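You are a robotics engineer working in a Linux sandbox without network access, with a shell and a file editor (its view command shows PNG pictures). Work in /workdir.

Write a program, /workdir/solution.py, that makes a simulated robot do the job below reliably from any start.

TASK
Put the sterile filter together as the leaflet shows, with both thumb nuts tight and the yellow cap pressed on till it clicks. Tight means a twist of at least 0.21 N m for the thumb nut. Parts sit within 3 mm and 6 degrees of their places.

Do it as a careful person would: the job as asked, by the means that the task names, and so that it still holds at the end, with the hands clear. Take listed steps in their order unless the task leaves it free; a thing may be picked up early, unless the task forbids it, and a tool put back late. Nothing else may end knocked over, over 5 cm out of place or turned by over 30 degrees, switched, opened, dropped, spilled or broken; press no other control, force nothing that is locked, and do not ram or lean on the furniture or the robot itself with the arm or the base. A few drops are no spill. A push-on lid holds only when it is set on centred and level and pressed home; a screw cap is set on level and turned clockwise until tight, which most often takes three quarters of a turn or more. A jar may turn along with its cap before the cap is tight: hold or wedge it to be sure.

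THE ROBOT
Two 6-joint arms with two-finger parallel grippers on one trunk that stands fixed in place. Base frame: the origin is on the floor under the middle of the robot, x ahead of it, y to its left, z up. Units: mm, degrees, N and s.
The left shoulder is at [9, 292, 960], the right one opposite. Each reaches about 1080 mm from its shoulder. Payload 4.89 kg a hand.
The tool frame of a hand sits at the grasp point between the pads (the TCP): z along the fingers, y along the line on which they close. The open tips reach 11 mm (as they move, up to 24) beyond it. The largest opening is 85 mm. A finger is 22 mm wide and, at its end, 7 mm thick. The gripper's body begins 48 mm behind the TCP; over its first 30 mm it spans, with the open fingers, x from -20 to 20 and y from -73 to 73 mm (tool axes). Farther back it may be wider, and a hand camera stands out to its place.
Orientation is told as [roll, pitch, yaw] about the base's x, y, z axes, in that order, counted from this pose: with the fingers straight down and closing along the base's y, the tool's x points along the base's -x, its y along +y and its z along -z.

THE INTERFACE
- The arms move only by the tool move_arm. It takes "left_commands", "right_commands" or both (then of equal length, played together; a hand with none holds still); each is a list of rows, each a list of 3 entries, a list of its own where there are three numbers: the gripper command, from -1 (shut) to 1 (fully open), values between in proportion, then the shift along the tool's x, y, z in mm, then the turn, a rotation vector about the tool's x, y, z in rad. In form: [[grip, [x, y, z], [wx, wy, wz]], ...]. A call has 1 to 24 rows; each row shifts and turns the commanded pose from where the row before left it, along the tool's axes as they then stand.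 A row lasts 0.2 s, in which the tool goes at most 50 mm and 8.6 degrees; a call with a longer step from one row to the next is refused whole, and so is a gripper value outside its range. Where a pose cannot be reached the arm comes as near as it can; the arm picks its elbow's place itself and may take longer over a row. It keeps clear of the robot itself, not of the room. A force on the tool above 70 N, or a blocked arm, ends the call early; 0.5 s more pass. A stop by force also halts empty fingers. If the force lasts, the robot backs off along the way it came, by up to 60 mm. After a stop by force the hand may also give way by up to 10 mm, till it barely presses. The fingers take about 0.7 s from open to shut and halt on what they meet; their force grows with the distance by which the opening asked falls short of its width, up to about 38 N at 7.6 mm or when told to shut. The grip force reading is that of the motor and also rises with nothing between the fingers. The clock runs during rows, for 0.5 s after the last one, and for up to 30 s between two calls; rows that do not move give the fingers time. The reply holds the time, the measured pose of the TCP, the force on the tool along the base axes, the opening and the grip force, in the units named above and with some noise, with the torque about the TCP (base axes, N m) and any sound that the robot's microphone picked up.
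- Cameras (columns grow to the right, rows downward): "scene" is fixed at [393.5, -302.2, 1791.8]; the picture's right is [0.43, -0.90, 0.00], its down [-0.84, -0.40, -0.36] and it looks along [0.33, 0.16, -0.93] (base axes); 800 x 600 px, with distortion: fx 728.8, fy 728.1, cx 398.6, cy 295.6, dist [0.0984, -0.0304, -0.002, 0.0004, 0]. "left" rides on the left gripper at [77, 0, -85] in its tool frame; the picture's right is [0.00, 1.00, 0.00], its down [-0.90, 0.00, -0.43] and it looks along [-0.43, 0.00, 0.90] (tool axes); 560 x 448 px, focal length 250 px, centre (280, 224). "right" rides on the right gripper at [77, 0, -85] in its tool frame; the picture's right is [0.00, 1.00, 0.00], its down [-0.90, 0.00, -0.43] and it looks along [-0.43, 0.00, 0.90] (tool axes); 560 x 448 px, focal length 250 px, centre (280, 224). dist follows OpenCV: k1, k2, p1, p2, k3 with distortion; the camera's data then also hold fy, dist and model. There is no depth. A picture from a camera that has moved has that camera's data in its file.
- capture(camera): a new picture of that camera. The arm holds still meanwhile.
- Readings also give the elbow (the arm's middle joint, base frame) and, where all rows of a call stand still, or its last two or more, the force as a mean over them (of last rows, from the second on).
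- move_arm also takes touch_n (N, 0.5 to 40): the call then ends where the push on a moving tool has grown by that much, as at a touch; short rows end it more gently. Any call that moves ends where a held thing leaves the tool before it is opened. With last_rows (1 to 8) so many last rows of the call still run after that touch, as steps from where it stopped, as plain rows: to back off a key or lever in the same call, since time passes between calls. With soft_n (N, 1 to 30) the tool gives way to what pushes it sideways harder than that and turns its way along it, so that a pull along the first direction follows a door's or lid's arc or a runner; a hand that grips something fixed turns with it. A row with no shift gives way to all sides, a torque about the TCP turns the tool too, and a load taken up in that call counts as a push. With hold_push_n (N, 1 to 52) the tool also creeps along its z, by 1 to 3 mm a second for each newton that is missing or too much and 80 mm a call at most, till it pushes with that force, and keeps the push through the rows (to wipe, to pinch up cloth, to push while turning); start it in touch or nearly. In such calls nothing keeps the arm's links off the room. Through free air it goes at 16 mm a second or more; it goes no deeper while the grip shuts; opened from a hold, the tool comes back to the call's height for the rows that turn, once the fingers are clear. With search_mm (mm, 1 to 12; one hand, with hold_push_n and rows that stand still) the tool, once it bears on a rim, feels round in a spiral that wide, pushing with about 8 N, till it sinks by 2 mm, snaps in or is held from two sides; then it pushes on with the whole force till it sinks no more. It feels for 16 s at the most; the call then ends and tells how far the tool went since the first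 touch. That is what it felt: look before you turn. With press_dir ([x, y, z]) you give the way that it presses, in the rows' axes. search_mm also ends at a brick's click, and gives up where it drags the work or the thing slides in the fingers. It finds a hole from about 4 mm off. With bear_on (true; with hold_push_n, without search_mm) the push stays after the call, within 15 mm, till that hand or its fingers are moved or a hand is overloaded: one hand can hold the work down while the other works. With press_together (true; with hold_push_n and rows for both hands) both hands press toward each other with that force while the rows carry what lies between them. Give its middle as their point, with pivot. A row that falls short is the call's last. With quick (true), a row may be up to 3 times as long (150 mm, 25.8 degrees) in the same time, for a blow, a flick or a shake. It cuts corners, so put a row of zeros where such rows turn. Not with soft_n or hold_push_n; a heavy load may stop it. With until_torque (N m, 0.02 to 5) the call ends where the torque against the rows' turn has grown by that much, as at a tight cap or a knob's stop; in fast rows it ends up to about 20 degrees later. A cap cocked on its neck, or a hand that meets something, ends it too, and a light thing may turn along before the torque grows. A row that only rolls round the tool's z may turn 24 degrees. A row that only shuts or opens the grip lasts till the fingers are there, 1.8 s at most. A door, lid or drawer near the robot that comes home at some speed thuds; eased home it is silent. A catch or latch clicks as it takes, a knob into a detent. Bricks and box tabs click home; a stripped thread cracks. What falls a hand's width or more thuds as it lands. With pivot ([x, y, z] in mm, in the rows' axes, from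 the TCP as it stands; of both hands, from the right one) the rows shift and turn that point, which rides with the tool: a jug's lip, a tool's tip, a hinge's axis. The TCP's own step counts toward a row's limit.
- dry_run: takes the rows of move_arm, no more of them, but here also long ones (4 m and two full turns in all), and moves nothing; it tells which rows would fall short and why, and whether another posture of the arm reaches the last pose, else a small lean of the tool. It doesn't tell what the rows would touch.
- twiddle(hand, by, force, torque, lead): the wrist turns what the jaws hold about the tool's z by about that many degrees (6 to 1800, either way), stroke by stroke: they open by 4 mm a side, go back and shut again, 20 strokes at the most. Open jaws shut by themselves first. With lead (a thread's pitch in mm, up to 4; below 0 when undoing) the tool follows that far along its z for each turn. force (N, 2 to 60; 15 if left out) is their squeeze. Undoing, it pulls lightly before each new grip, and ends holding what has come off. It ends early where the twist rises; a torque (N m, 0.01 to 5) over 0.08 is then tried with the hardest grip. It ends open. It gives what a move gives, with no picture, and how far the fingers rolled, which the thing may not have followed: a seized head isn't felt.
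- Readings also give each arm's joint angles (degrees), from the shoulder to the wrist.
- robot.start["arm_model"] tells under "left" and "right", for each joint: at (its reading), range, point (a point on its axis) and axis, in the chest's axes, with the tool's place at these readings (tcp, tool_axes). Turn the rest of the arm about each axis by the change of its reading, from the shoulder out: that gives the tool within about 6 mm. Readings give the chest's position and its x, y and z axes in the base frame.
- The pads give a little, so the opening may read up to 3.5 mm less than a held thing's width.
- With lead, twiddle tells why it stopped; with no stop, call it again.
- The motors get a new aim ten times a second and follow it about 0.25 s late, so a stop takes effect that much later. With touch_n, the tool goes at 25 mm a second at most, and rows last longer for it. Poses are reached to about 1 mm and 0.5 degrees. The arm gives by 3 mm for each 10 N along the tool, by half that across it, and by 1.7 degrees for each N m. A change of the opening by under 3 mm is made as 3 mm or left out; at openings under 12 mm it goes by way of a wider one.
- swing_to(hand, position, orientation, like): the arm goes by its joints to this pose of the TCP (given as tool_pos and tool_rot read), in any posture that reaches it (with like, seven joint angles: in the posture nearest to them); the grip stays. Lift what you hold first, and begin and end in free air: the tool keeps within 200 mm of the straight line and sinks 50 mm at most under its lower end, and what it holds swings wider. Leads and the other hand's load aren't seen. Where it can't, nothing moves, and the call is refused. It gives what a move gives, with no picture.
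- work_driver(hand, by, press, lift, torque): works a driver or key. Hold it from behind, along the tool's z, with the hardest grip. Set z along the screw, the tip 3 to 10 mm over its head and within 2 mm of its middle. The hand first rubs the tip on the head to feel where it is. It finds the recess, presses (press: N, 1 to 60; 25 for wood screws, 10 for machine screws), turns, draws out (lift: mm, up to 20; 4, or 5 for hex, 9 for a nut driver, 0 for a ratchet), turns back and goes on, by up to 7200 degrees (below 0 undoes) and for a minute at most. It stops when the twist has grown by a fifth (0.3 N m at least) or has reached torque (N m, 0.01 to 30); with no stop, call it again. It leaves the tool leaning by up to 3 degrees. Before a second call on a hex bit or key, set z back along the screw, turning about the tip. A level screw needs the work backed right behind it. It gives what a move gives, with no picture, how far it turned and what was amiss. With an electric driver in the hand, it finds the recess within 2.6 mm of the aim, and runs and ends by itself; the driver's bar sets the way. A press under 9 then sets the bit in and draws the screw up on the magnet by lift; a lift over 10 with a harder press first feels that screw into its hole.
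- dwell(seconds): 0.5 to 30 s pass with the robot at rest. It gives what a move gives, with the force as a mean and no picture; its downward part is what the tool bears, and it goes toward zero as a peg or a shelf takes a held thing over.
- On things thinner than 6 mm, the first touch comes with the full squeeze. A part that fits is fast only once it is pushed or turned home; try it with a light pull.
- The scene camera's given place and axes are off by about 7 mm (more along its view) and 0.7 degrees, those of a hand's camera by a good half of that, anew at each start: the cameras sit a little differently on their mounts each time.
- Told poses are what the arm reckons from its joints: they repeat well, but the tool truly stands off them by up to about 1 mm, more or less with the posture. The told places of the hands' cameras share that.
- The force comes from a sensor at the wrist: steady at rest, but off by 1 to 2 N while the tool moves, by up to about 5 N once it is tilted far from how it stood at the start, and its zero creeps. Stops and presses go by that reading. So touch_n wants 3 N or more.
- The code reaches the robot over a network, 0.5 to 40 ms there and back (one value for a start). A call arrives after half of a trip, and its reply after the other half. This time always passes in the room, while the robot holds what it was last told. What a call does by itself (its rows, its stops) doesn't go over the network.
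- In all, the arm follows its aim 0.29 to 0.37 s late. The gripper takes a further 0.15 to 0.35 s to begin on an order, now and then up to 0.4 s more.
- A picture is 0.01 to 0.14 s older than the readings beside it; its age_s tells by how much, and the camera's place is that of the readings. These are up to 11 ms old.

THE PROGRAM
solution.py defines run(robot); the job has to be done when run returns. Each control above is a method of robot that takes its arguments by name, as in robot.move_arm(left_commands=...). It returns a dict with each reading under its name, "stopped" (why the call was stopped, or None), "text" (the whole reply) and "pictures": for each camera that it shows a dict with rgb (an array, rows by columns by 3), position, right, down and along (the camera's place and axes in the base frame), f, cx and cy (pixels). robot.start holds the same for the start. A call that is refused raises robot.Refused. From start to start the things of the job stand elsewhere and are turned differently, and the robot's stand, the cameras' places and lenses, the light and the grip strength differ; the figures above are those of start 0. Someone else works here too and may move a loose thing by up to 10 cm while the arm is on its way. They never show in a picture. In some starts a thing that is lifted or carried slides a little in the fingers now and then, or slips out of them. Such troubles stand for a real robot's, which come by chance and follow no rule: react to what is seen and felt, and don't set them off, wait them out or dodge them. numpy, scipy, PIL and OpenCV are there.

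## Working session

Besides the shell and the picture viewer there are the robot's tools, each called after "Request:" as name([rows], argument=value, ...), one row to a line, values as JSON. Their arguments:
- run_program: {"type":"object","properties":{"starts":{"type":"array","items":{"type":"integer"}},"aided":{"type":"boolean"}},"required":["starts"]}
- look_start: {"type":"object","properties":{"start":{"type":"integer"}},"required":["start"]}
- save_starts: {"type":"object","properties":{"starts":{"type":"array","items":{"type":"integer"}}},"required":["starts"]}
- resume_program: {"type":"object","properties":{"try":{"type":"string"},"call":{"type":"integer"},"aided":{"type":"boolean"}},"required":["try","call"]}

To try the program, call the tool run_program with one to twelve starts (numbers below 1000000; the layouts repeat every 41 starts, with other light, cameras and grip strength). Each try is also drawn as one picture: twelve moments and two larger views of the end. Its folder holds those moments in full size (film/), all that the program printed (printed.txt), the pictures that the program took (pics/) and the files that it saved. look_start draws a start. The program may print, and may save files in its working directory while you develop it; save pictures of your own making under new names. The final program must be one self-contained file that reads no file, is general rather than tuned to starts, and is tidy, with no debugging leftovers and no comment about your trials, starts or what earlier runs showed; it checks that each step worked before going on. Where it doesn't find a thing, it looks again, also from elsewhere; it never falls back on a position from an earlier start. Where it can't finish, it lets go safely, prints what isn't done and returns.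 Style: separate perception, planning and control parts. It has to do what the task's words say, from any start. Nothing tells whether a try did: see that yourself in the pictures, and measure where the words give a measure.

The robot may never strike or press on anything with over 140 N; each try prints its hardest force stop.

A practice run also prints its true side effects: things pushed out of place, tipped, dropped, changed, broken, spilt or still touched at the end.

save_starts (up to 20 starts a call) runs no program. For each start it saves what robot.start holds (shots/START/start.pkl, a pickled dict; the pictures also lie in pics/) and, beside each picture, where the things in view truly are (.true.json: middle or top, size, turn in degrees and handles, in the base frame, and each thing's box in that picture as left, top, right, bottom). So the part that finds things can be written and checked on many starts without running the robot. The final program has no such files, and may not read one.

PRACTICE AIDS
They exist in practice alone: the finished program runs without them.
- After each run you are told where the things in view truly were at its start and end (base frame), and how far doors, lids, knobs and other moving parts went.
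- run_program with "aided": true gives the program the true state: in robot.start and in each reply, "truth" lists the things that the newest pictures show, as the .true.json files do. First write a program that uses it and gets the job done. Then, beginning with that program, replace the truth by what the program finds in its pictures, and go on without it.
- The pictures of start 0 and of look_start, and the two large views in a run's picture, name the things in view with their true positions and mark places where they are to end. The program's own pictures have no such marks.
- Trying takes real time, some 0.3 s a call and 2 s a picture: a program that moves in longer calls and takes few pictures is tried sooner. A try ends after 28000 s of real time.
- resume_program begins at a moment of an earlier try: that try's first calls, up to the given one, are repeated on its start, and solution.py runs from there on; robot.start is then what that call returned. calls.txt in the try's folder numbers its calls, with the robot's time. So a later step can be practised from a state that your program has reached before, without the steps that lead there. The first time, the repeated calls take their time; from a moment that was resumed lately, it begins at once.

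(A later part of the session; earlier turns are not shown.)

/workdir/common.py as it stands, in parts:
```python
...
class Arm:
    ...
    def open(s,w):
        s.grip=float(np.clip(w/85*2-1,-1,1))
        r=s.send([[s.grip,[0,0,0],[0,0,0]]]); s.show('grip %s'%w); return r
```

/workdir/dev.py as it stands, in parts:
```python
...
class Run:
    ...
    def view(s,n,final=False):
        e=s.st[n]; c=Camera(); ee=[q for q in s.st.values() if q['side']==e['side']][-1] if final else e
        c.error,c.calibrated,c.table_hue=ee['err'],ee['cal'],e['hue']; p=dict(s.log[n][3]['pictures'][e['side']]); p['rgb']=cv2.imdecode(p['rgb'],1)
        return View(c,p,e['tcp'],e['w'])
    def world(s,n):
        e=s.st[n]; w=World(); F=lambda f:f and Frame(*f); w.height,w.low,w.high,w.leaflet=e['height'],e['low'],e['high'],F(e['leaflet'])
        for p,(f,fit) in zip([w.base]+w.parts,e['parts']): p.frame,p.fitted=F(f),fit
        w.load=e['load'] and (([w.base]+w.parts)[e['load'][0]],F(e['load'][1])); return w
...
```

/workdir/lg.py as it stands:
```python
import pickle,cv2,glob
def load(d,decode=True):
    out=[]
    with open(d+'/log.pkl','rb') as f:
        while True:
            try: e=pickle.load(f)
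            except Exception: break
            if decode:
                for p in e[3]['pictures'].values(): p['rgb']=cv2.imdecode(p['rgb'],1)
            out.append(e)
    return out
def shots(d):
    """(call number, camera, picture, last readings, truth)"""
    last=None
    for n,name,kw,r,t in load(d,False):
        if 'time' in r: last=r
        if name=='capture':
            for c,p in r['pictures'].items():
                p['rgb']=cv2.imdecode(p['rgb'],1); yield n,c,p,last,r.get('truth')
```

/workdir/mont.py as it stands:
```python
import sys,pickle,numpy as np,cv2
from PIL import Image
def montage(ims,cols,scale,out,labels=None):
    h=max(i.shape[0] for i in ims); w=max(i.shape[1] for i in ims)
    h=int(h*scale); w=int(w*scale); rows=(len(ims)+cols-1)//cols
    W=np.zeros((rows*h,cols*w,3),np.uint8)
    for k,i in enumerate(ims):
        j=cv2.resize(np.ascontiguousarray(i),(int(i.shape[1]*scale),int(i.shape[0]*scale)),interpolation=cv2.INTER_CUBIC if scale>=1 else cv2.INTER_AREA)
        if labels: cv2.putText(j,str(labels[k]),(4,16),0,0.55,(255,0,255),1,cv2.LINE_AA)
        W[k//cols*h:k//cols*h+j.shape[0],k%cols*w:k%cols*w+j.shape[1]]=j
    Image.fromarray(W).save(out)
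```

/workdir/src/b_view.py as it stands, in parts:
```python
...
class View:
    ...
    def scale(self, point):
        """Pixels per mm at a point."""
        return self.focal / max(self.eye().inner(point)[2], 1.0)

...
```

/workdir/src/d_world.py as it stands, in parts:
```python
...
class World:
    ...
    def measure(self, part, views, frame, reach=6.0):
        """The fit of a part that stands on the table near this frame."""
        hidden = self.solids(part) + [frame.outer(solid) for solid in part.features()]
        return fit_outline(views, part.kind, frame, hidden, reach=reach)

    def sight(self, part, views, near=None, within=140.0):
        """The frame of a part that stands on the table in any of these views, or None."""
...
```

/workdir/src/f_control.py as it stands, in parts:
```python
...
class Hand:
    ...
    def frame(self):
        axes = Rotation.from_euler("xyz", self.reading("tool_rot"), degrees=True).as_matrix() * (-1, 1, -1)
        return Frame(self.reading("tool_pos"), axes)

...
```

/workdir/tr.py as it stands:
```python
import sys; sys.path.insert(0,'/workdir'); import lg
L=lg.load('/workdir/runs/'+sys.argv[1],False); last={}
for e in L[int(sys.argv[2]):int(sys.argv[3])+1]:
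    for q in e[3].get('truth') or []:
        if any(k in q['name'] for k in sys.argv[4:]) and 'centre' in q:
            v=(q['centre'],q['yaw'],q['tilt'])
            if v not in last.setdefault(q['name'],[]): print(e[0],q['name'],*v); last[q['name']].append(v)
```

```bash
cd /workdir; cat dl.sh; ./dl.sh 035_start173 100 260 | cut -c1-220; python3 tr.py 035_start173 100 260 barrel plate | tail -60
```

```text
#!/bin/sh
awk -v a=$2 -v b=$3 '{n=substr($1,2)+0} n>=a && n<=b' /workdir/runs/$1/dbg.txt | cut -c1-${4:-170}
#102 take barrel right [ 774.82 -117.87  779.16    0.      0.  ] 74 [ 774.82 -117.87] [ 775.38 -117.32]
#106 gripped right [ 775.38 -117.32  779.16    0.      0.  ] 0.0 55.8 24.1
#107 pose barrel 1 [ 775.37 -117.36  767.23] [ 0. -0.  1.] 0.58 0.83 True
#107 held barrel [-0.01  0.05 -1.04] True
#108 way [[776, -117, 798, 0, 0], [795, -264, 818, -39, 0], [805, -336, 818, -39, 0], [805, -336, 798, -39, 0], [805, -336, 859, -39, 0], [896, -310, 859, -39, 0]]
#113 pose barrel 1 [ 806.12 -336.42  761.38] [0. 0. 1.] 0.29 0.81 False
#113 held barrel [ 0.01 -0.01 25.05] False
#116 Trying again: the barrel is not seen as it was gripped
#120 filter [ 895.65 -310.44] 91.10 0.82 0.70 [0.14 0.12 0.13]
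#123 filter [ 895.69 -310.51] 90.99 0.85 0.74 [0.11 0.11 0.11]
#135 blob barrel [ 764.   -392.    767.19] 0.50
#135 blob barrel [ 768.   -304.    767.19] 0.48
#135 blob barrel [ 824.   -344.    785.19] 0.38
#146 pose barrel 5 [ 763.14 -394.95  727.49] [-0.99  0.1  -0.05] 0.33 0.55 False
#146 pose barrel 5 [ 763.17 -394.96  727.41] [-0.99  0.1  -0.05] 0.33 0.55 False
#158 pose barrel 5 [ 769.89 -307.75  732.47] [-0.1  -0.44 -0.89] 0.24 0.88 False
#158 pose barrel 5 [ 769.82 -307.86  732.54] [-0.1  -0.44 -0.89] 0.24 0.88 False
#171 pose barrel 5 [ 827.   -336.55  773.85] [ 0.81 -0.1   0.57] 0.59 0.89 True
#171 pose barrel 5 [ 826.94 -336.57  773.84] [ 0.81 -0.1   0.57] 0.59 0.89 True
#171 noted barrel [-27.91  46.88 -61.06] 22.9 -3.1 False True
#176 gripped right [ 826.94 -336.57  788.34    8.24    0.  ] 0 54.1 24.8
#193 pose barrel 5 [ 777.06 -336.32  784.1 ] [-0.09  0.73  0.68] 0.65 0.88 True
#193 pose barrel 5 [ 776.96 -336.35  784.14] [-0.09  0.73  0.68] 0.65 0.89 True
#193 noted barrel [ -3.77 121.34 -47.83] 20.5 6.5 False True
#198 gripped right [ 776.32 -331.28  796.1   -82.79  -24.  ] 47.082797541126936 54.1 22.9
#214 pose barrel 5 [ 775.09 -334.54  783.49] [0.07 0.46 0.89] 0.73 0.95 True
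#214 pose barrel 5 [ 775.12 -334.5   783.5 ] [0.06 0.45 0.89] 0.73 0.95 True
#214 noted barrel [ -9.44 118.98 -42.76] 12.9 7.7 False True
#219 gripped right [ 775.57 -331.28  796.06   81.94   15.  ] -27.33843197505105 55.8 24.3
#236 pose barrel 5 [ 775.02 -334.32  783.05] [0.11 0.44 0.89] 0.72 0.96 True
#236 pose barrel 5 [ 774.97 -334.32  783.05] [0.11 0.44 0.89] 0.72 0.96 True
#236 noted barrel [ -9.66 117.87 -43.14] 12.7 7.1 False True
#240 gripped right [ 775.76 -331.16  795.62   75.95   15.  ] -27.019567835942095 54.1 20.1
#257 pose barrel 5 [ 776.93 -332.09  783.12] [0.13 0.43 0.89] 0.71 0.96 True
#257 pose barrel 5 [ 776.98 -332.09  783.2 ] [0.13 0.44 0.89] 0.71 0.96 True
#257 noted barrel [ -7.55 115.42 -43.01] 12.8 7.4 False True
100 filter barrel [776.0, -117.0, 767.0] 127.0 0
100 head plate [773.0, -296.0, 754.0] 91.0 0
106 filter barrel [776.0, -117.0, 768.0] 127.0 0
108 filter barrel [776.0, -117.0, 786.0] 126.0 1
109 filter barrel [790.0, -259.0, 779.0] 94.0 1
109 head plate [769.0, -349.0, 754.0] 85.0 0
110 filter barrel [800.0, -330.0, 778.0] 94.0 1
110 head plate [768.0, -351.0, 754.0] 85.0 0
111 filter barrel [800.0, -330.0, 777.0] 96.0 2
111 head plate [767.0, -352.0, 754.0] 85.0 0
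112 filter barrel [799.0, -331.0, 777.0] 96.0 1
114 filter barrel [798.0, -331.0, 780.0] 96.0 1
114 head plate [766.0, -353.0, 754.0] 85.0 0
115 filter barrel [803.0, -332.0, 777.0] 98.0 13
116 filter barrel [827.0, -336.0, 775.0] 92.0 54
176 filter barrel [827.0, -338.0, 775.0] 108.0 48
177 filter barrel [826.0, -336.0, 791.0] 108.0 48
178 filter barrel [777.0, -336.0, 793.0] -162.0 48
178 head plate [765.0, -357.0, 754.0] 85.0 0
179 filter barrel [777.0, -336.0, 787.0] -162.0 48
179 head plate [766.0, -359.0, 754.0] 85.0 0
180 filter barrel [777.0, -336.0, 785.0] -162.0 47
198 filter barrel [777.0, -337.0, 785.0] -162.0 47
199 filter barrel [777.0, -336.0, 803.0] -162.0 46
200 filter barrel [777.0, -334.0, 791.0] -161.0 15
201 filter barrel [778.0, -333.0, 789.0] -161.0 22
201 head plate [767.0, -360.0, 754.0] 85.0 0
202 filter barrel [775.0, -335.0, 785.0] -168.0 27
220 filter barrel [775.0, -335.0, 802.0] -168.0 27
221 filter barrel [779.0, -334.0, 790.0] -172.0 16
222 filter barrel [778.0, -334.0, 787.0] -176.0 22
223 filter barrel [776.0, -335.0, 784.0] -180.0 26
240 filter barrel [775.0, -334.0, 784.0] 180.0 26
241 filter barrel [775.0, -334.0, 802.0] 180.0 26
242 filter barrel [778.0, -334.0, 789.0] 179.0 17
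242 head plate [767.0, -361.0, 754.0] 85.0 0
243 filter barrel [778.0, -333.0, 786.0] 179.0 24
244 filter barrel [778.0, -332.0, 784.0] 178.0 26
```

View /workdir/runs/035_start173/film.png

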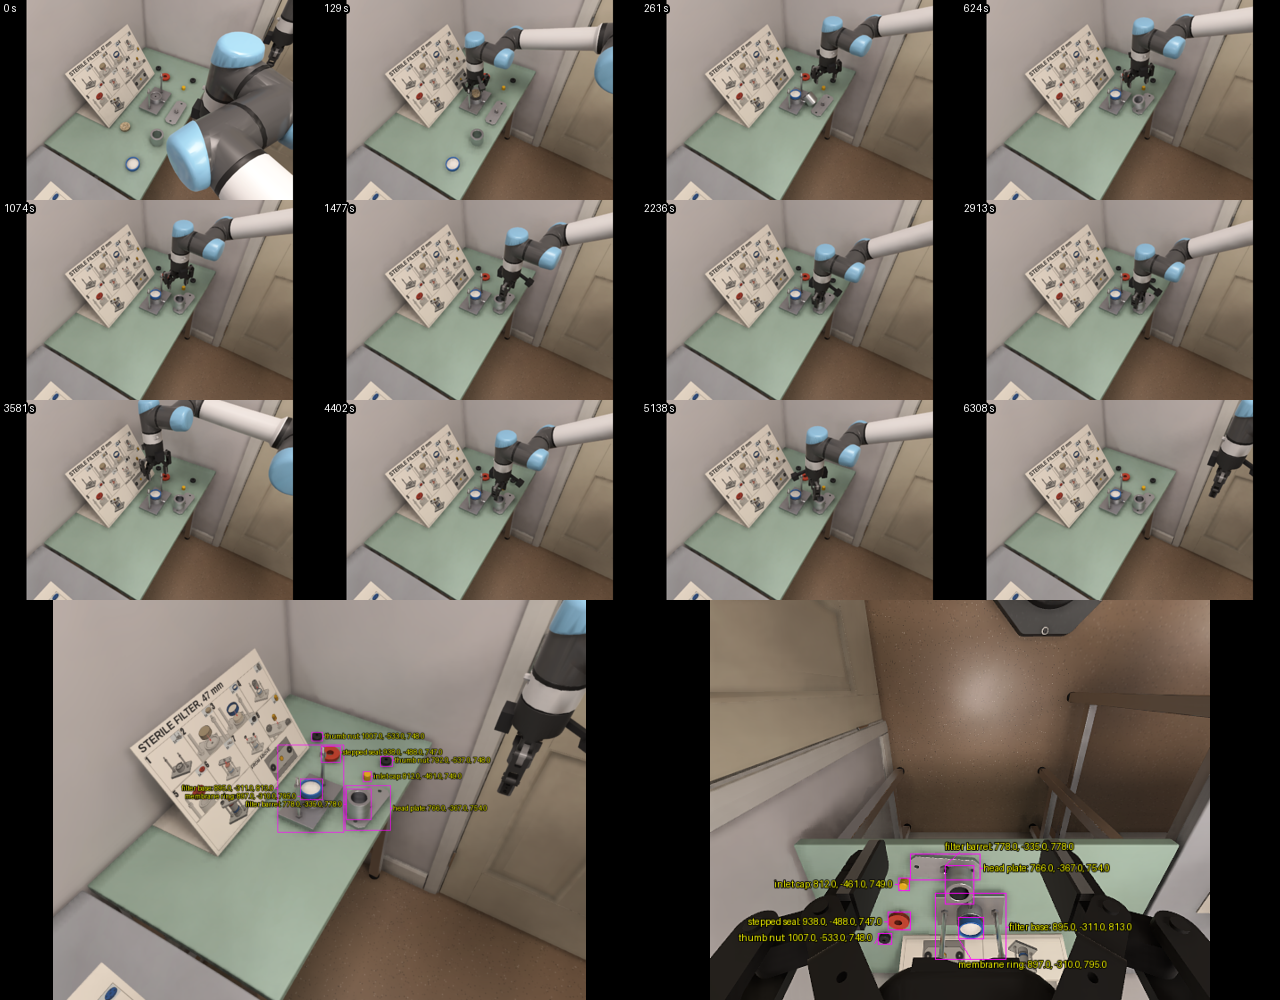

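```bash
cd /workdir; cat src/e_plan.py
```

```text
# ======================================================================================
# Planning. An aim is a pose of the TCP: (x, y, z, yaw, pitch).
# ======================================================================================

SHOULDER = np.array([60.0, -420.0, 960.0])      # the right one; the left arm is its mirror image
UPPER_ARM, FOREARM, WRIST_OFFSET, WRIST_LINK, TOOL_LENGTH = 425.0, 392.0, 134.0, 100.0, 242.0
LONGEST_STRETCH, WRIST_RANGE = 804.0, 166.0
MIRROR = {"right": np.array([1, 1, 1]), "left": np.array([1, -1, 1])}
PARKED = {"right": np.array([500.0, -330, 1030, 0, 0]), "left": np.array([450.0, 330, 1070, 0, 0])}
TRAVEL_MARGIN, CARRY_MARGIN, WORK_MARGIN, EDGE_MARGIN = 14.0, 8.0, 2.5, 60.0
BALL_EXCESS = 6.0               # how far the balls that cover the hand may stand out from it
HAND_ROOM = 40.0                # so far from the base, a hand can get at a part
STAND_OFF, CARRY_HEIGHT, HOVER, RELEASE_PLAY = 58.0, 18.0, 10.0, 11.0
OVER_STUDS = STUD_HEIGHT + 52   # the height of the TCP at which the fingers are clear of the whole filter


def tool_axes(aims):
    return Rotation.from_euler("ZY", np.asarray(aims)[..., 3:], degrees=True).as_matrix() * (-1, 1, -1)


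def tool_frame(aim):
    return Frame(np.array(aim[:3], float), tool_axes(aim))


def shifted(aim, shift):
    return aim + np.r_[shift, 0, 0]


def backed_off(aims, distance=STAND_OFF):
    return aims - distance * tool_axes(aims)[..., 2] @ np.eye(3, 5)


def toward_shoulder(side, aim):
    way = (SHOULDER * MIRROR[side] - aim[:3]) * (1, 1, 0)
    return way / np.linalg.norm(way)


def effort(a, b):
    """About how far any point of the hand travels between two aims."""
    return np.linalg.norm((b - a) * (1, 1, 1, 1.5, 3), axis=-1)


def along(way):
    """Closely spaced aims on the straight lines between these."""
    return np.concatenate([np.linspace(a, b, int(effort(a, b) / 10) + 2) for a, b in zip(way, way[1:])])


def arm_balls(side, aims):
    """Balls (x, y, z, radius) that cover the arm at each aim, and whether the arm reaches it."""
    axes = tool_axes(aims) * MIRROR[side][:, None]
    fingers = axes[:, :, 2]
    wrist = aims[:, :3] * MIRROR[side] - TOOL_LENGTH * fingers - SHOULDER
    spread = np.maximum(np.hypot(wrist[:, 0], wrist[:, 1]), WRIST_OFFSET)
    heading = np.arctan2(wrist[:, 1], wrist[:, 0]) - np.arcsin(WRIST_OFFSET / spread)
    ahead = np.c_[np.cos(heading), np.sin(heading), 0 * heading]
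    across = np.cross(UP, ahead)
    link = np.cross(fingers, across)
    link /= np.linalg.norm(link, axis=1, keepdims=True)
    end = wrist - WRIST_LINK * link - WRIST_OFFSET * across
    stretch = np.linalg.norm(end, axis=1, keepdims=True)
    span = (stretch ** 2 + UPPER_ARM ** 2 - FOREARM ** 2) / (2 * stretch)
    rise = np.sqrt(np.maximum(UPPER_ARM ** 2 - span ** 2, 0))
    elbow = (span * end + rise * np.cross(end, across)) / stretch
    balls = [(elbow + 138 * across, 72), (elbow, 68), (end - 15 * across, 41), (end + 65 * across, 45),
             (wrist - 115 * link, 45), (wrist - 55 * link, 45)]
    balls += [(elbow + (end - elbow) * share + 7 * across, 50) for share in np.arange(1, 8) / 8]
    balls = np.stack([np.c_[(centre + SHOULDER) * MIRROR[side], np.full(len(aims), radius)]
                      for centre, radius in balls], axis=1)
    roll_ok = -(axes[:, :, 0] * link).sum(axis=1) > np.cos(np.radians(WRIST_RANGE))
    roll_ok &= abs(np.degrees(heading) - aims[:, 3] * MIRROR[side][1]) < WRIST_RANGE
    return balls, (stretch[:, 0] < LONGEST_STRETCH) & (stretch[:, 0] > 250) & roll_ok


def hand_balls(opening):
    """Balls (x, y, z, radius) that cover the hand, in the tool frame."""
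    tip, half = fingertip_reach(opening), opening / 2
    finger = [(x, half + 3.5, tip - 4, 4) for x in (-7.5, 0, 7.5)]
    finger += [(x, half + 7, tip - back, 7) for x in (-5, 5) for back in (13, 23, 33)]
    finger += [(x, half + 17, tip - 53, 15) for x in (-5, 5)]
    finger += [(0, half * 0.5 + 31, -62, 21), (0, 42, -82, 22), (0, 14, -72, 23)]
    body = [(81, 0, -100, 25), (52, 0, -108, 16), (-38, 0, -102, 23), (0, 0, -118, 39), (0, 0, -145, 40)]
    body += [(0, 0, z, 44) for z in (-175, -205, -235, -265)]
    return np.r_[finger, np.array(finger) * (1, -1, 1, 1), body]


def part_balls(kind, frame):
    """Points round a part's body, as balls without radius."""
    corners = polygon(kind)
    edges = zip(corners, np.roll(corners, -1, axis=0))
    rim = np.concatenate([np.linspace(a, b, int(np.linalg.norm(b - a) / 12) + 1, endpoint=False) for a, b in edges])
    points = frame.outer(prism(rim, 0, kind.height))
    return np.c_[points, np.zeros(len(points))]


class Space:
    """The free space between the things on the table, the two walls and the neighbouring bench."""

    def __init__(self, world, *without):
        self.floor, self.low, self.high, self.vain_grips = world.height, world.low, world.high, world.vain_grips
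        (front, right), (back, left) = world.low, world.high
        room = [box_corners((-900, 2000), (right - 900, right - 18), (0, 2500)),
                box_corners((back + 18, back + 900), (-1500, 1500), (0, 2500)),
                box_corners((-900, front - 45), (right - 900, right + 5), (0, 2500)),
                box_corners((front - 400, back), (left + 80, left + 900), (0, self.floor + 70)),
                box_corners((front - 400, back), (left + 200, left + 900), (0, self.floor + 150)),
                leaflet_corners(Frame.upright(front + 12, left + 120 + LEAFLET_WIDTH / 2, self.floor + 5))]
        things = world.solids(*without) + (world.round_the_cup() if world.base in without else [])
        self.faces = [bounding_planes(corners) for corners in room + things]

    def gap(self, balls):
        """The distance from each ball to the nearest solid."""
        points = np.c_[balls[..., :3].reshape(-1, 3), np.ones(balls[..., 0].size)].T
        nearest = np.min([(faces @ points).max(axis=0) for faces in self.faces], axis=0)
        return nearest.reshape(balls.shape[:-1]) - balls[..., 3]

    def clearance(self, side, aims, body):
        """The room left round the arm and the body's balls at each aim; -inf where it is out of reach."""
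        aims = np.atleast_2d(aims)
        arm, possible = arm_balls(side, aims)
        centres = body[:, :3] @ tool_axes(aims).transpose(0, 2, 1) + aims[:, None, :3]
        hand = np.dstack([centres, np.tile(body[:, 3], (len(aims), 1))])
        possible &= (hand[..., 2] - hand[..., 3]).min(axis=1) > self.floor - 0.5
        room = np.full(len(aims), -np.inf)
        if possible.any():
            room[possible] = self.gap(np.concatenate([arm, hand], axis=1)[possible]).min(axis=1)
        return room

    def within_reach(self, side, aim, body, margin):
        """The aim, drawn toward the robot as far as is needed to leave this margin; or None."""
        ways = (toward_shoulder(side, aim), np.array([0, 1, 0]) * MIRROR[side])
        shifts = sorted(itertools.product(range(0, 200, 10), range(0, 120, 20)), key=sum)
        aims = np.array([shifted(aim, np.dot(shift, ways)) for shift in shifts])
        good = np.flatnonzero(self.clearance(side, aims, body) > margin)
        return aims[good[0]] if len(good) else None

    def route(self, side, start, goal, body):
        """The aims of a short way to the goal that keeps as clear of things as it can."""
        stops = []
        for end, other in ((start, goal), (goal, start)):
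            middle = np.r_[(end[:2] + other[:2]) / 2, end[2:]]
            heights = {max(end[2], self.floor + height) for height in (0, 140, 215, 260, 330)}
            inward = shifted(end, (0, 80, 0) * MIRROR[side])
            for place, z, back, turn in itertools.product((end, middle, inward), heights, (0, 70, 170), (end, other)):
                stops.append(shifted(np.r_[place[:2], z, turn[3:]], back * toward_shoulder(side, place)))
        for margin in (TRAVEL_MARGIN, 6.0, 1.0):
            way = self._search(side, start, goal, body, stops, margin)
            if way:
                return way
        raise Trouble(f"the {side} hand finds no free way")

    def low_route(self, side, start, goal, body):
        """A way for a load that leads close over the table and round things rather than over them, or None."""
        sideways = np.cross(UP, (goal - start)[:3] + 1e-3)
        sideways /= np.linalg.norm(sideways)
        choices = itertools.product((0, 0.33, 0.67, 1), (-120, -60, 0, 60, 120), (0, 20, 50, 80), (start, goal))
        stops = np.array([shifted(np.r_[(start + share * (goal - start))[:3], turn[3:]], aside * sideways + rise * UP)
                          for share, aside, rise, turn in choices])
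        well_on_table = np.array([self.low + EDGE_MARGIN, self.high - EDGE_MARGIN, start[:2], goal[:2]])
        stops[:, :2] = np.clip(stops[:, :2], well_on_table.min(axis=0), well_on_table.max(axis=0))
        return self._search(side, start, goal, body, stops, CARRY_MARGIN, climb_cost=3)

    def _search(self, side, start, goal, body, stops, margin, climb_cost=0):
        """A lazy best-first search for a way by any of these stops. Near tight ends less room will do."""
        ends = np.clip(self.clearance(side, [start, goal], body) - 1, -30, margin)

        def is_free(a, b):
            aims = along([a, b])
            away = [np.linalg.norm(aims[:, :3] - end[:3], axis=1) for end in (start, goal)]
            needed = np.minimum(*(end + 0.12 * np.maximum(far - 25, 0) for end, far in zip(ends, away)))
            enough = self.clearance(side, aims, body) >= np.minimum(needed, margin)
            return (enough | (effort(aims, start) < 12)).all()

        stops = np.unique(np.round([*stops, backed_off(start), backed_off(goal)], 3), axis=0)
        nodes = np.array([start, goal, *stops[self.clearance(side, stops, body) > ends.min()]])
        queue, reached = [(0.0, 0.0, (0,))], set()
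        while queue:
            _, cost, path = heapq.heappop(queue)
            last = path[-1]
            if last in reached or (last and not is_free(nodes[path[-2]], nodes[last])):
                continue
            if last == 1:
                return [nodes[i] for i in path[1:]]
            reached.add(last)
            onward = cost + effort(nodes[last], nodes) + climb_cost * abs(nodes[:, 2] - nodes[last, 2]) + 60
            hopes = onward + 1.3 * effort(nodes, goal)
            for i in set(range(len(nodes))) - reached:
                heapq.heappush(queue, (hopes[i], onward[i], path + (i,)))
        return None


@dataclass(frozen=True)
class Hold:
    """Where the fingers take a part."""
    width: float
    height: float       # over the part's underside, of the point of the pads that lies PAD_DEPTH from their tips
    any_yaw: bool = True
    give: float = 0.0   # by how much narrower the part may become as it turns between the closing fingers


PAD_DEPTH, WIDEST_HOLD = 6.0, 67.0
PITCHES = np.arange(-51, 52, 3)
STEEPEST_SET_DOWN = -45.5   # beyond this pitch the camera meets the table
# The first hold is the one for fitting the part; a second one serves only to fetch it.
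HOLDS = {BASE: [Hold(2 * CUP_RADIUS, 30)], DISC: [Hold(46, 10.5)], RING: [Hold(56, 8.5)], BARREL: [Hold(56, 27)],
         SEAL: [Hold(54, 11)], PLATE: [Hold(56, 7.5, any_yaw=False), Hold(9, 23.5)], NUT: [Hold(30, 10)],
         CAP: [Hold(20, 10)]}


@dataclass
class Grasp:
    side: str
    hold: Hold
    aim: np.ndarray
    before: np.ndarray      # the aim from which the hand goes straight in
    opening: float
    merit: float
    tip_by: float = 0.0     # the change of pitch before the part is set down


def grasp_aims(kind, hold, frame, turns):
    """For rows of (yaw, pitch), the aims at which the pads lie on a part's axis, clear of what it lies on."""
    turns = np.atleast_2d(turns)
    lean = np.radians(abs(turns[:, 1]))
    pad_points = np.tile(frame.outer(hold.height * UP), (len(turns), 1))
    lowest = lowest_point(kind, frame) + 1.5 + 12 * np.sin(lean) + PAD_DEPTH * np.cos(lean)
    pad_points[:, 2] = np.maximum(pad_points[:, 2], lowest)
    return backed_off(np.c_[pad_points, turns], fingertip_reach(hold.width) - PAD_DEPTH)


def half_turns(yaw):
    return wrapped(yaw, 180) + np.array([-180, 0, 180])


def plan_grasp(space, kind, frame, side="right", hold=None, pitches=(0,), yaws=None, usual=(0, 0), margin=WORK_MARGIN):
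    """The roomiest way for a hand to come down on a part at this frame, near the usual (yaw, pitch); or None."""
    hold, rise = hold or HOLDS[kind][0], STUD_HEIGHT if kind is BASE else STAND_OFF
    if yaws is None:
        yaws = np.arange(-200, 201, 5.0) if hold.any_yaw else half_turns(frame.yaw)
    every_aim = grasp_aims(kind, hold, frame, list(itertools.product(yaws, pitches)))
    every_aim = every_aim[arm_balls(side, shifted(every_aim, CARRY_HEIGHT * UP))[1]]
    for vain in space.vain_grips:
        if np.linalg.norm(vain[:3] - frame.origin) < 4:
            every_aim = every_aim[np.linalg.norm(every_aim[:, 3:] - vain[3:], axis=1) > 18]
    grasps = []
    for play in (18, 8) if len(every_aim) else ():
        body = hand_balls(hold.width + play)
        room_there = space.clearance(side, every_aim, body)
        aims, room_there = every_aim[room_there >= margin], room_there[room_there >= margin]
        if not len(aims):
            continue
        approaches = [shifted(aims, rise * UP)]
        if any(pitches):
            ahead = np.cross(tool_axes(aims)[..., 1], UP)
            approaches += [backed_off(aims, rise), approaches[0] - rise / 2 * ahead[:, :1] * ahead @ np.eye(3, 5)]
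        for befores in approaches:
            steps = np.linspace(aims, befores, int(rise / 19) + 1)[1:]
            room = np.min([space.clearance(side, step, body) for step in steps] + [room_there], axis=0)
            merit = np.minimum(room, 18) + 0.6 * play - abs(aims[:, 3:] - usual) @ (0.02, 0.25) - 100 * (room < margin)
            best = merit.argmax()
            if room[best] >= margin:
                grasps.append(Grasp(side, hold, aims[best], befores[best], hold.width + play, merit[best]))
    return max(grasps, key=lambda grasp: grasp.merit, default=None)


def adapted(grasp, kind, planned, frame):
    """The grasp for a part that has turned out to lie at this frame, near the planned one."""
    turned = 0 if grasp.hold.any_yaw else wrapped(frame.yaw - planned.yaw, 180)
    aim = grasp_aims(kind, grasp.hold, frame, grasp.aim[3:] + (turned, 0))[0]
    return replace(grasp, aim=aim, before=grasp.before + aim - grasp.aim)


@dataclass
class Seating:
    """How the right hand brings a part onto the filter."""
    aim: np.ndarray     # with the part at rest
    away: np.ndarray    # to which the empty hand rises
    entry: list         # from low beside the base, up and across to just over the seat


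def fall_risk(world, foot, hover):
    """A cost for the harm that a load could come to if it fell while it is raised at one aim and taken to another."""
    base, (*way, rise) = world.base.frame, (foot - hover)[:3] * (1, 1, -1)
    exposure = np.linalg.norm(way)
    lengthwise, sideways = way @ base.axes[:2, :2]
    falls = base.axes @ ((0, np.sign(sideways), 0) if abs(sideways) > 0.3 * exposure else (np.sign(lengthwise), 0, 0))
    runway = (world.to_open_edges(base.origin) / np.maximum(falls[:2] * (-1, 1), 0.1)).min()
    return 9 * exposure + max(400 - runway, 0) + 0.11 * rise ** 2 * np.exp(-world.to_open_edges(foot).min() / 100)


def plan_seatings(world, part, held, start):
    """Ways to seat a part that is held like this, the safest first."""
    space, kind, base = Space(world, part), part.kind, world.base.frame
    width = HOLDS[kind][0].width
    load = part_balls(kind, held)
    body = np.r_[hand_balls(width), load]
    rest = world.seat(part).outer([0, 0, SEAT_TRAVEL.get(kind, 0)])
    yaws = wrapped(base.yaw + held.yaw, 180) + np.arange(-180, 181, 10 if kind.is_round else 180)
    bearings, distances = circle(1, 0, 24) @ base.axes.T, np.arange(30, 170, 4)
    options = []
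    for yaw in yaws[abs(yaws) < 200]:
        aim = np.r_[rest - tool_axes([0, 0, 0, yaw, 0]) @ held.origin, yaw, 0]
        away = over_studs(world, aim)
        room = space.clearance("right", along([aim, away]), hand_balls(width + RELEASE_PLAY)).min()
        if room < 0.5:
            continue
        hover = shifted(aim, (LEAD_IN[kind] + HOVER + kind.height / 7) * UP)
        rims = base.inner(tool_frame(aim).outer(load[:, :3]) + distances[:, None, None] * bearings[:, None, None])
        nearest = distances[(depth_outside(BASE, rims).min(axis=2) > CARRY_MARGIN + 2).argmax(axis=1)]
        shifts = np.concatenate([bearings * (nearest[:, None] + extra) for extra in (0, 12, 25, 45)])
        feet = np.array([shifted(np.r_[aim[:2], start[2], aim[3:]], shift) for shift in shifts])
        feet = feet[world.to_open_edges(feet).min(axis=1) > 20]
        feet = feet[space.clearance("right", feet, body) > CARRY_MARGIN]
        for foot, extra in itertools.product(feet, (0, 25, 60, 110)):
            over = shifted(hover, extra * UP)
            cost = fall_risk(world, foot, over) + 12 * extra + effort(start, foot) + 40 * max(5 - room, 0)
            options.append((cost, Seating(aim, away, [foot, np.r_[foot[:2], over[2:]], over, hover])))
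    return (seating for _, seating in sorted(options, key=lambda option: option[0])
            if space.clearance("right", along(seating.entry), body).min() > 3)


def over_studs(world, aim):
    return np.r_[aim[:2], world.height + OVER_STUDS, aim[3:]]


def plan_carry(world, part, held, start):
    """The best seating for the right hand's load, and the way to where its entry begins."""
    space = Space(world, part)
    body = np.r_[hand_balls(HOLDS[part.kind][0].width), part_balls(part.kind, held)]
    seatings = list(itertools.islice(plan_seatings(world, part, held, start), 6))
    if not seatings:
        raise Trouble(f"there is no room to fit the {part.kind.name}")
    for seating in seatings:
        way = space.low_route("right", start, seating.entry[0], body)
        if way:
            return seating, way
    return seatings[0], space.route("right", start, seatings[0].entry[0], body)


def lean_of(frame, yaw):
    """By how much a part's axis leans toward this yaw, counted like a pitch."""
    ahead, _, up = frame.axes[:, 2] @ about_z(yaw)
    return np.degrees(np.arctan2(ahead, up))


def hold_across(kind, frame, yaw):
    """A hold on the middle of a part, however it lies, for a hand at this yaw."""
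    width = np.ptp(frame.outer(edge_model(kind)[0]) @ about_z(yaw)[:, 1])
    return Hold(width, kind.height / 2, give=max(width - kind.height, 0))


def handlings(kind, frame, righting):
    """Ways to handle a part, as (hold, yaws, tip_by): those that bring it nearer to upright, or else just move it."""
    axis = frame.axes[:, 2]
    holds = HOLDS[kind] if axis[2] > -0.3 else HOLDS[kind][:1]
    if abs(axis[2]) > 0.98:
        return list(itertools.product(holds, [None], (-90, 90) if righting and axis[2] < 0 else (0,)))
    ways = []
    for hold in holds:
        ahead = axis if hold.any_yaw else np.cross(frame.axes[:, 1], UP)
        for yaw in half_turns(np.degrees(np.arctan2(ahead[1], ahead[0]))):
            square_on = hold.any_yaw or abs(frame.axes[2, 1]) < 0.25
            lean = lean_of(frame, yaw)
            wanted = 90 * (np.sign(lean) * (abs(lean) > 97) if righting else np.round(lean / 90))
            ways.append((hold if square_on else hold_across(kind, frame, yaw), [yaw], np.clip(wanted - lean, -96, 96)))
    if not righting:
        ways += [(hold_across(kind, frame, yaw), half_turns(yaw), 0) for yaw in ways[0][1] + np.arange(15, 180, 15)]
    return [way for way in ways if way[0].width < WIDEST_HOLD]


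def plan_handling(space, kind, frame, righting=True, margin=WORK_MARGIN):
    """The best grasp by either hand, leaning as need be, or None."""
    grasps = []
    for side, (hold, yaws, tip_by) in itertools.product(MIRROR, handlings(kind, frame, righting)):
        pitches = [pitch for pitch in PITCHES if STEEPEST_SET_DOWN < pitch + tip_by <= PITCHES[-1] or not tip_by]
        grasp = plan_grasp(space, kind, frame, side, hold, pitches, yaws, (0, -tip_by / 2), margin)
        if grasp:
            grasp.tip_by = tip_by
            grasp.merit += 3 * (side == "right") + 6 * (hold is HOLDS[kind][0])
            grasps.append(grasp)
    return max(grasps, key=lambda grasp: grasp.merit, default=None)


def plan_fetch(space, kind, frame):
    """A grasp for a part that the right hand cannot take upright, or None."""
    choices = ((True, WORK_MARGIN), (False, WORK_MARGIN), (False, -1), (False, -BALL_EXCESS))
    return next(filter(None, (plan_handling(space, kind, frame, *choice) for choice in choices)), None)


def plan_lift(space, side, aim, body):
    """The aim to which a load is raised: just off the table, or clear of what it lay among."""
    aims = np.array([shifted(aim, rise * UP) for rise in np.arange(CARRY_HEIGHT, 130, 6)])
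    return aims[(space.clearance(side, aims, body) > -1).argmax()]


def free_places(world, space, kind, attitudes, start, keep_off):
    """Frames in which a part may rest on the table, with the index of their attitude; near and roomy ones first."""
    base = world.base.frame
    places = plan_grid(world.low + 45, world.high - 45, 20).reshape(-1, 2)
    detour = np.linalg.norm(places - start[:2], axis=1) + 0.7 * np.linalg.norm(places - base.origin[:2], axis=1)
    choices = sorted((far + 2400 / room, room, *place) for far, place in zip(detour, places) for room in (35, 20, 8))
    for (_, room, *place), (index, axes) in itertools.product(choices, enumerate(attitudes)):
        frame = Frame(np.r_[place, 0] - axes[:, 2] * kind.height / 2, axes)
        frame.origin[2] += world.height - lowest_point(kind, frame)
        rim = part_balls(kind, frame)
        on_table = (rim[:, :2] > world.low + 12).all() and (rim[:, :2] < world.high - 12).all()
        if on_table and space.gap(rim).min() > room and depth_outside(BASE, base.inner(rim[:, :3])).min() > keep_off:
            yield index, frame


def plan_set_down(world, part, taken, held, keep_off):
    """The grasp with which a held part is put down where it can next be taken upright, or tipped further."""
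    space, kind, pitch = Space(world, part), part.kind, taken.aim[4] + taken.tip_by
    yaws = sorted(taken.aim[3] + np.arange(-360, 361, 45), key=lambda yaw: abs(yaw) + abs(yaw - taken.aim[3]))[:8]
    attitudes = [tool_axes([0, 0, 0, yaw, pitch]) @ held.axes for yaw in yaws]
    upright = attitudes[0][2, 2] > 0.9
    any_yaw = upright and kind.is_round
    for index, frame in free_places(world, space, kind, [np.eye(3)] if any_yaw else attitudes, taken.aim, keep_off):
        nearby = [Frame(frame.origin + shift, frame.axes) for shift in ((20, 15, 0), (0, -15, 0), (0, 0, 0))]
        if upright and not all(plan_grasp(space, kind, near) for near in nearby):
            continue
        grasp = plan_grasp(space, kind, frame, taken.side, taken.hold, [pitch], None if any_yaw else [yaws[index]],
                           usual=(taken.aim[3], pitch))
        if grasp and (upright or all(plan_handling(space, kind, near) for near in nearby)):
            return grasp
    raise Trouble(f"there is no free place for the {kind.name}")


def plan_fastening(world, part, fingertip_height, opening):
    """An upright aim on the axis of a fitted part, with the fingertips this high over its underside."""
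    place = part.frame.outer((fingertip_height + fingertip_reach(opening)) * UP)
    aims = np.array([np.r_[place, yaw, 0] for yaw in (0, 15, -15, 30, -30, 45, -45)])
    above = [over_studs(world, aim) for aim in aims]
    room = Space(world, part, world.base, world.plate).clearance("right", above, hand_balls(opening))
    return aims[np.minimum(room, TRAVEL_MARGIN).argmax()]


def stands_well(base, spare, clear_of=()):
    """Whether the right hand can stand upright over both studs and has room at these points, with some to spare."""
    aims = [np.r_[base.outer([x, 0, OVER_STUDS]) + (spare, 0, 0), 0, 0] for x in (-STUD_OFFSET, STUD_OFFSET)]
    has_room = all(depth_outside(BASE, base.inner(point)) > HAND_ROOM + spare for point in clear_of)
    return has_room and arm_balls("right", np.array(aims))[1].all()


def is_hemmed_in(world, part):
    """Whether a part lies close behind the base and is hard to get at there."""
    base, place = world.base.frame, part.frame.origin
    behind = (base.origin - place) @ toward_shoulder("right", place) > 30
    close = 0 < depth_outside(BASE, base.inner(place)) < HAND_ROOM
    return behind and close and (len(world.vain_grips) > 1 or not plan_fetch(Space(world, part), part.kind, part.frame))


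def plan_base_shift(world, clear_of):
    """The least shift after which the base stands well, and the parts that lie in its way."""
    base = world.base.frame
    fixed = [bounding_planes(solid) for solid in world.solids(*world.placed())]
    options = []
    for bearing in range(-60, 61, 10):
        shifts = np.outer(range(6, 300, 3), about_z(bearing) @ toward_shoulder("right", base.origin))
        shift = next((shift for shift in shifts if stands_well(Frame(shift) @ base, 12, clear_of)), None)
        if shift is None:
            continue
        rims = part_balls(BASE, base)[:, :3] + np.linspace(shifts[0] * 2 / 3, shift, 8)[:, None]
        if all(height_over(planes, rims).min() > 3 for planes in fixed) and (rims[..., :2] > world.low).all():
            gaps = {part: depth_outside(part.kind, part.frame.inner(rims)).min(axis=1) for part in world.loose()}
            blockers = [part for part, gap in gaps.items() if gap.min() < min(22, gap[0])]
            options.append((np.linalg.norm(shift) + 12 * len(blockers), shift, blockers))
    if not options:
        raise Hopeless("there is no room to shift the base")
    return min(options, key=lambda option: option[0])[1:]


def plan_overlooks(world, target, body, now):
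    """Two aims that show a point of the filter from different sides, and as much as can be of the base."""
    choices = np.array(list(itertools.product(range(-180, 181, 15), (0, -12, -24), (0, 25, 50, 77))))
    aims = np.c_[np.tile(np.r_[target[:2], world.height + STUD_HEIGHT + 55], (len(choices), 1)), choices[:, :2]]
    to_eye = tool_axes(aims) @ CAMERA_PLACE
    aims[:, :2] += (tool_axes(aims)[:, :, 0] * choices[:, 2:] - to_eye)[:, :2]
    eyes = aims[:, :3] + to_eye
    covered = np.maximum(65 - abs(world.base.frame.inner(eyes)[:, 1]), 0) if world.plate.fitted else choices[:, 2] / 4
    alone = np.where(Space(world).clearance("right", aims, body) > TRAVEL_MARGIN, 4 * covered, np.inf)
    apart = np.linalg.norm((eyes[:, None] - eyes)[..., :2], axis=2)
    costs = (alone + effort(now, aims))[:, None] + alone + effort(aims[:, None], aims) + 6 * np.maximum(75 - apart, 0)
    if np.isinf(costs.min()):
        raise Trouble("there is no room to look at the filter")
    return aims[list(np.unravel_index(costs.argmin(), costs.shape))]


def lookouts(world, side):
    """Aims from which a hand's camera overlooks the table, the most telling ones first."""
    (front, right), left, z = world.low, world.high[1], world.height + 305
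    if side == "left":
        return np.array([(front + 130, left - 110, z, 0, -8), (front + 230, left - 90, z, 0, -20)])
    return np.array([(front + 140, right + 245, z, 0, -8), (front + 140, right + 430, z, 0, -8),
                     (front + 250, right + 230, z, -25, -20), (front + 170, right + 530, z - 60, 70, -10),
                     (front + 200, right + 300, z - 60, -90, 0), (front + 60, right + 400, z - 60, 0, 0)])


def calibration_aims(base):
    """Aims that show the base from many sides and in many parts of the picture."""
    around = [(-10, 0, 275, -135, 0), (0, -70, 205, -90, 0), (-20, 60, 205, -70, -20), (-50, 100, 205, 0, -12),
              (55, 0, 205, 0, 0), (-50, -100, 205, 0, -12), (-20, -60, 205, 70, -20), (0, 70, 205, 90, 0),
              (-10, 0, 275, 135, 0)]
    return [shifted(np.array(aim, float), base.origin) for aim in around]


def close_up_aims(space, base, body, now):
    """Up to two aims low over the base's cup that show it from opposite sides, the nearer one first."""
    yaws = wrapped(base.yaw, 180) + np.add.outer([-180, 0, 180], [-30, -15, 0, 15, 30]).ravel()
    aims = np.array([np.r_[base.origin + 110 * UP, yaw, 0] for yaw in yaws])
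    aims = aims[space.clearance("right", aims, body) > TRAVEL_MARGIN]
    return min(itertools.permutations(aims, 2), default=(),
               key=lambda pair: abs(abs(pair[0][3] - pair[1][3]) - 180) + 0.1 * abs(pair[0][3] - now[3]))


def aims_around(space, side, target, body):
    """Aims from which the camera sees a point from all sides, each as low as there is room."""
    aims = []
    for yaw in (-140, -70, 0, 70, 140):
        options = np.array([np.r_[target - back * about_z(yaw + swing)[:, 0] + height * UP, yaw + swing, pitch]
                            for height in (90, 130, 170, 220) for back in (0.4 * height, 0, -50)
                            for swing in (0, -20, 20) for pitch in (0, -15)])
        aims += list(options[space.clearance(side, options, body) > TRAVEL_MARGIN + 2][:1])
    return aims
```

```bash
cd /workdir; export OMP_NUM_THREADS=1 OPENBLAS_NUM_THREADS=1; cat dev.py; cat > tmp/t173.py <<'P'
exec(open('dev.py').read())
np.set_printoptions(precision=1,suppress=True)
r=Run('035_start173')
for n in [n for n in r.ns if 115<n<260]:
    v=r.view(n); w=r.world(n); p=w.plate
    if p.frame is None: print(n,'none'); continue
    f=w.measure(p,[v],p.frame); s=w.sight(p,[v],p.frame)
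    f2=s and w.measure(p,[v],s)
    print(n,'scale %.2f'%v.scale(p.frame.origin),p.frame.origin[:2],'vis %.2f sup %.2f'%(f.visible,f.support), s and (s.origin[:2],round(s.yaw),'%.2f %.2f'%(f2.visible,f2.support)))
P
python3 tmp/t173.py
```

```text
import glob,sys,pickle
sys.path.insert(0,'/workdir')
for f in sorted(glob.glob('/workdir/src/*.py')): exec(compile(open(f).read(),f,'exec'))
import lg
from mont import montage
np.set_printoptions(precision=2,suppress=True,linewidth=200)
def old_views(d,cal=True):
    cam=Camera(); L=pickle.load(open(f'/workdir/runs/{d}/log.pkl','rb'))
    if cal: cam.error=np.load('/workdir/tmp/cal1.npy')[3:]; cam.calibrated=True
    for l in L:
        if 'right_tool_pos' not in l[2]:
            p=l[1]; R=np.array([p['right'],p['down'],p['along']]).T@CAMERA_AXES.T; l[2]['right_tool_pos']=p['position']-R@CAMERA_PLACE; l[2]['right_width']=85
    return [(l[0],View(cam,l[1],l[2]['right_tool_pos'],l[2]['right_width']),l[3] if len(l)>3 else None) for l in L]
def log_views(d):
    cams={'left':Camera(),'right':Camera()}; out=[]; T={}
    for n,c,p,last,t in lg.shots(d):
        v=View(cams[c],p,last[c+'_tool_pos'],last[c+'_width']); v.n=n; v.side=c; v.truth=t; out.append(v)
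        for q in t or []: T[(q['name'],tuple(q.get('centre',[0])))]=q
    return out,list(T.values())
SURVEYS=sorted(glob.glob('/workdir/runs/009*')+glob.glob('/workdir/runs/010*'))
NAMES={BASE:'filter base',DISC:'porous support disc',RING:'membrane ring',BARREL:'filter barrel',SEAL:'stepped seal',PLATE:'head plate',NUT:'thumb nut',CAP:'inlet cap'}
def grey(a,lo=0,hi=1): return np.repeat((np.clip((a-lo)/(hi-lo),0,1)*255).astype(np.uint8)[...,None],3,2)
def edge(v,m):
    im=(255*(v.rgb/255.)**0.6).astype(np.uint8); e=cv2.morphologyEx(m,cv2.MORPH_GRADIENT,np.ones((2,2)))>0; im[e]=(255,0,255); return im
def draw(v,kind,frame,size=120,z=4,hidden=()):
    pts,_=outline(kind,frame.inner(v.eye().origin)); uv=v.project(frame.outer(pts)); c=((uv.min(0)+uv.max(0))/2).round()
    M=np.array([[z,0,size*z/2-c[0]*z],[0,z,size*z/2-c[1]*z]],float); im=cv2.warpAffine((255*(v.rgb/255.)**0.7).astype(np.uint8),M,(int(size*z),int(size*z)),flags=cv2.INTER_CUBIC)
    ok=sample(v.clear(hidden),uv)>.99
    for p,o in zip(uv,ok): cv2.circle(im,tuple((M@[*p,1]).round().astype(int)),1,(255,0,255) if o else (0,255,255),-1)
    return im
def fit_dims(kind,groups,iters=10):
    """groups: list of [frame, [(view,hidden)...]]; frames and RIMS are fitted together"""
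    free=(0,1) if kind.is_round else (0,1,5); moves=np.eye(6)[list(free)]; nf=len(free)
    D=np.array(RIMS[kind],float); D0=D.copy(); nd=D.size
    lay=[[(v,cv2.GaussianBlur(v.contrast(kind.colour),(0,0),0.7),v.clear(h)) for v,h in g[1]] for g in groups]
    for it in range(iters):
        win=3 if it<3 else 1.5; A=[];b=[];w=[]
        for gi,g in enumerate(groups):
            for l in lay[gi]:
                v=l[0]; RIMS[kind]=D; sl,off,wt,seen=edge_offsets(*l,kind,g[0],moves,win); e=g[0].inner(v.eye().origin)
                p,n=outline(kind,e); px=v.project(g[0].outer(p)); al=v.project(g[0].outer(p+0.1*np.cross(UP,n)))-px; al/=np.linalg.norm(al,axis=1,keepdims=True); out=al[:,::-1]*(-1,1)
                J=np.zeros((len(p),nd+nf*len(groups))); J[:,nd+gi*nf:nd+gi*nf+nf]=sl
                for j in range(nd):
                    E=D.copy(); E.flat[j]+=0.1; RIMS[kind]=E; J[:,j]=((v.project(g[0].outer(outline(kind,e)[0]))-px)*out).sum(1)/0.1
                A.append(J); b.append(off); w.append(wt/(1+(2*off/win)**2))
        A,b,w=map(np.concatenate,(A,b,w)); N=A.T@(A*w[:,None]); N+=np.eye(len(N))*0.3; x=np.linalg.solve(N,A.T@(w*b))*1.3
        D+=x[:nd].reshape(D.shape)
        for gi,g in enumerate(groups): g[0]=g[0].nudged(x[nd+gi*nf:nd+gi*nf+nf]@moves)
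    RIMS[kind]=D; print(kind.name,sum(len(g[1]) for g in groups),D.round(2).tolist(),'+-',np.sqrt(np.diag(np.linalg.inv(N)))[:nd]*0.3,'rms %.2f'%np.sqrt((w*b*b).sum()/w.sum()),groups[0][0].origin)
def world_n(n):
    lo,lp,ly,ps=pickle.load(open('/workdir/tmp/worlds.pkl','rb'))[n]; w=World(); w.low=lo; w.high=lo+(480,800); w.leaflet=Frame.upright(*lp,ly)
    for p,(o,y) in zip([w.base]+w.parts,ps): p.frame=Frame.upright(*o,y)
    return w
def why(sp,side,aim,body):
    arm,ok=arm_balls(side,aim[None]); B=np.r_[arm[0],np.c_[tool_frame(aim).outer(body[:,:3]),body[:,3]]]
    G=np.array([(f@np.c_[B[:,:3],np.ones(len(B))].T).max(0)-B[:,3] for f in sp.faces]); o=np.argsort(G.min(1))[:3]
    return ok[0],[(int(i),int(G[i].argmin()),round(float(G[i].min()),1),B[G[i].argmin()].round().tolist()) for i in o]
dbg=print
class Run:
    def __init__(s,d):
        s.d=d if '/' in d else sorted(glob.glob(f'/workdir/runs/*{d}'))[-1]; s.log=lg.load(s.d,False); s.st={}
        with open(s.d+'/state.pkl','rb') as f:
            while True:
                try: e=pickle.load(f); s.st[e['n']]=e
                except Exception: break
        s.ns=sorted(s.st)
    def view(s,n,final=False):
        e=s.st[n]; c=Camera(); ee=[q for q in s.st.values() if q['side']==e['side']][-1] if final else e
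        c.error,c.calibrated,c.table_hue=ee['err'],ee['cal'],e['hue']; p=dict(s.log[n][3]['pictures'][e['side']]); p['rgb']=cv2.imdecode(p['rgb'],1)
        return View(c,p,e['tcp'],e['w'])
    def world(s,n):
        e=s.st[n]; w=World(); F=lambda f:f and Frame(*f); w.height,w.low,w.high,w.leaflet=e['height'],e['low'],e['high'],F(e['leaflet'])
        for p,(f,fit) in zip([w.base]+w.parts,e['parts']): p.frame,p.fitted=F(f),fit
        w.load=e['load'] and (([w.base]+w.parts)[e['load'][0]],F(e['load'][1])); return w
    def truth(s,n,kind): return [q for q in s.log[n][3].get('truth') or [] if q['name']==NAMES[kind]]
def gam(v): return (255*(v.rgb/255.)**.7).astype(np.uint8)
118 scale 0.99 [ 772.9 -295.3] vis 0.95 sup 0.20 (array([ 766.4, -352.3]), 85, '1.00 0.77')
120 scale 1.10 [ 772.9 -295.3] vis 0.53 sup 0.24 (array([ 765.8, -352.7]), 85, '0.83 0.72')
121 scale 1.10 [ 772.9 -295.3] vis 0.53 sup 0.24 (array([ 766. , -352.6]), 85, '0.83 0.76')
123 scale 1.16 [ 772.9 -295.3] vis 0.64 sup 0.38 (array([ 766.4, -352.4]), 85, '0.95 0.83')
125 scale 0.78 [ 772.9 -295.3] vis 1.00 sup 0.20 None
127 scale 0.78 [ 772.9 -295.3] vis 1.00 sup 0.30 (array([ 766.3, -352.3]), 85, '1.00 0.89')
129 scale 1.63 [ 772.9 -295.3] vis 0.00 sup 0.00 None
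131 scale 1.20 [ 772.9 -295.3] vis 0.21 sup 0.00 None
133 scale 0.85 [ 772.9 -295.3] vis 1.00 sup 0.23 (array([ 765.9, -352.6]), 85, '0.99 0.76')
135 scale 0.75 [ 772.9 -295.3] vis 1.00 sup 0.45 (array([ 765.7, -352.5]), 85, '1.00 1.00')
138 none
140 none
142 none
144 none
146 none
150 none
152 none
154 none
156 none
158 none
162 none
164 none
166 none
168 none
171 none
185 none
187 none
189 none
191 none
193 none
206 none
208 none
210 none
212 none
214 none
228 none
230 none
232 none
234 none
236 none
249 none
251 none
253 none
255 none
257 none
```

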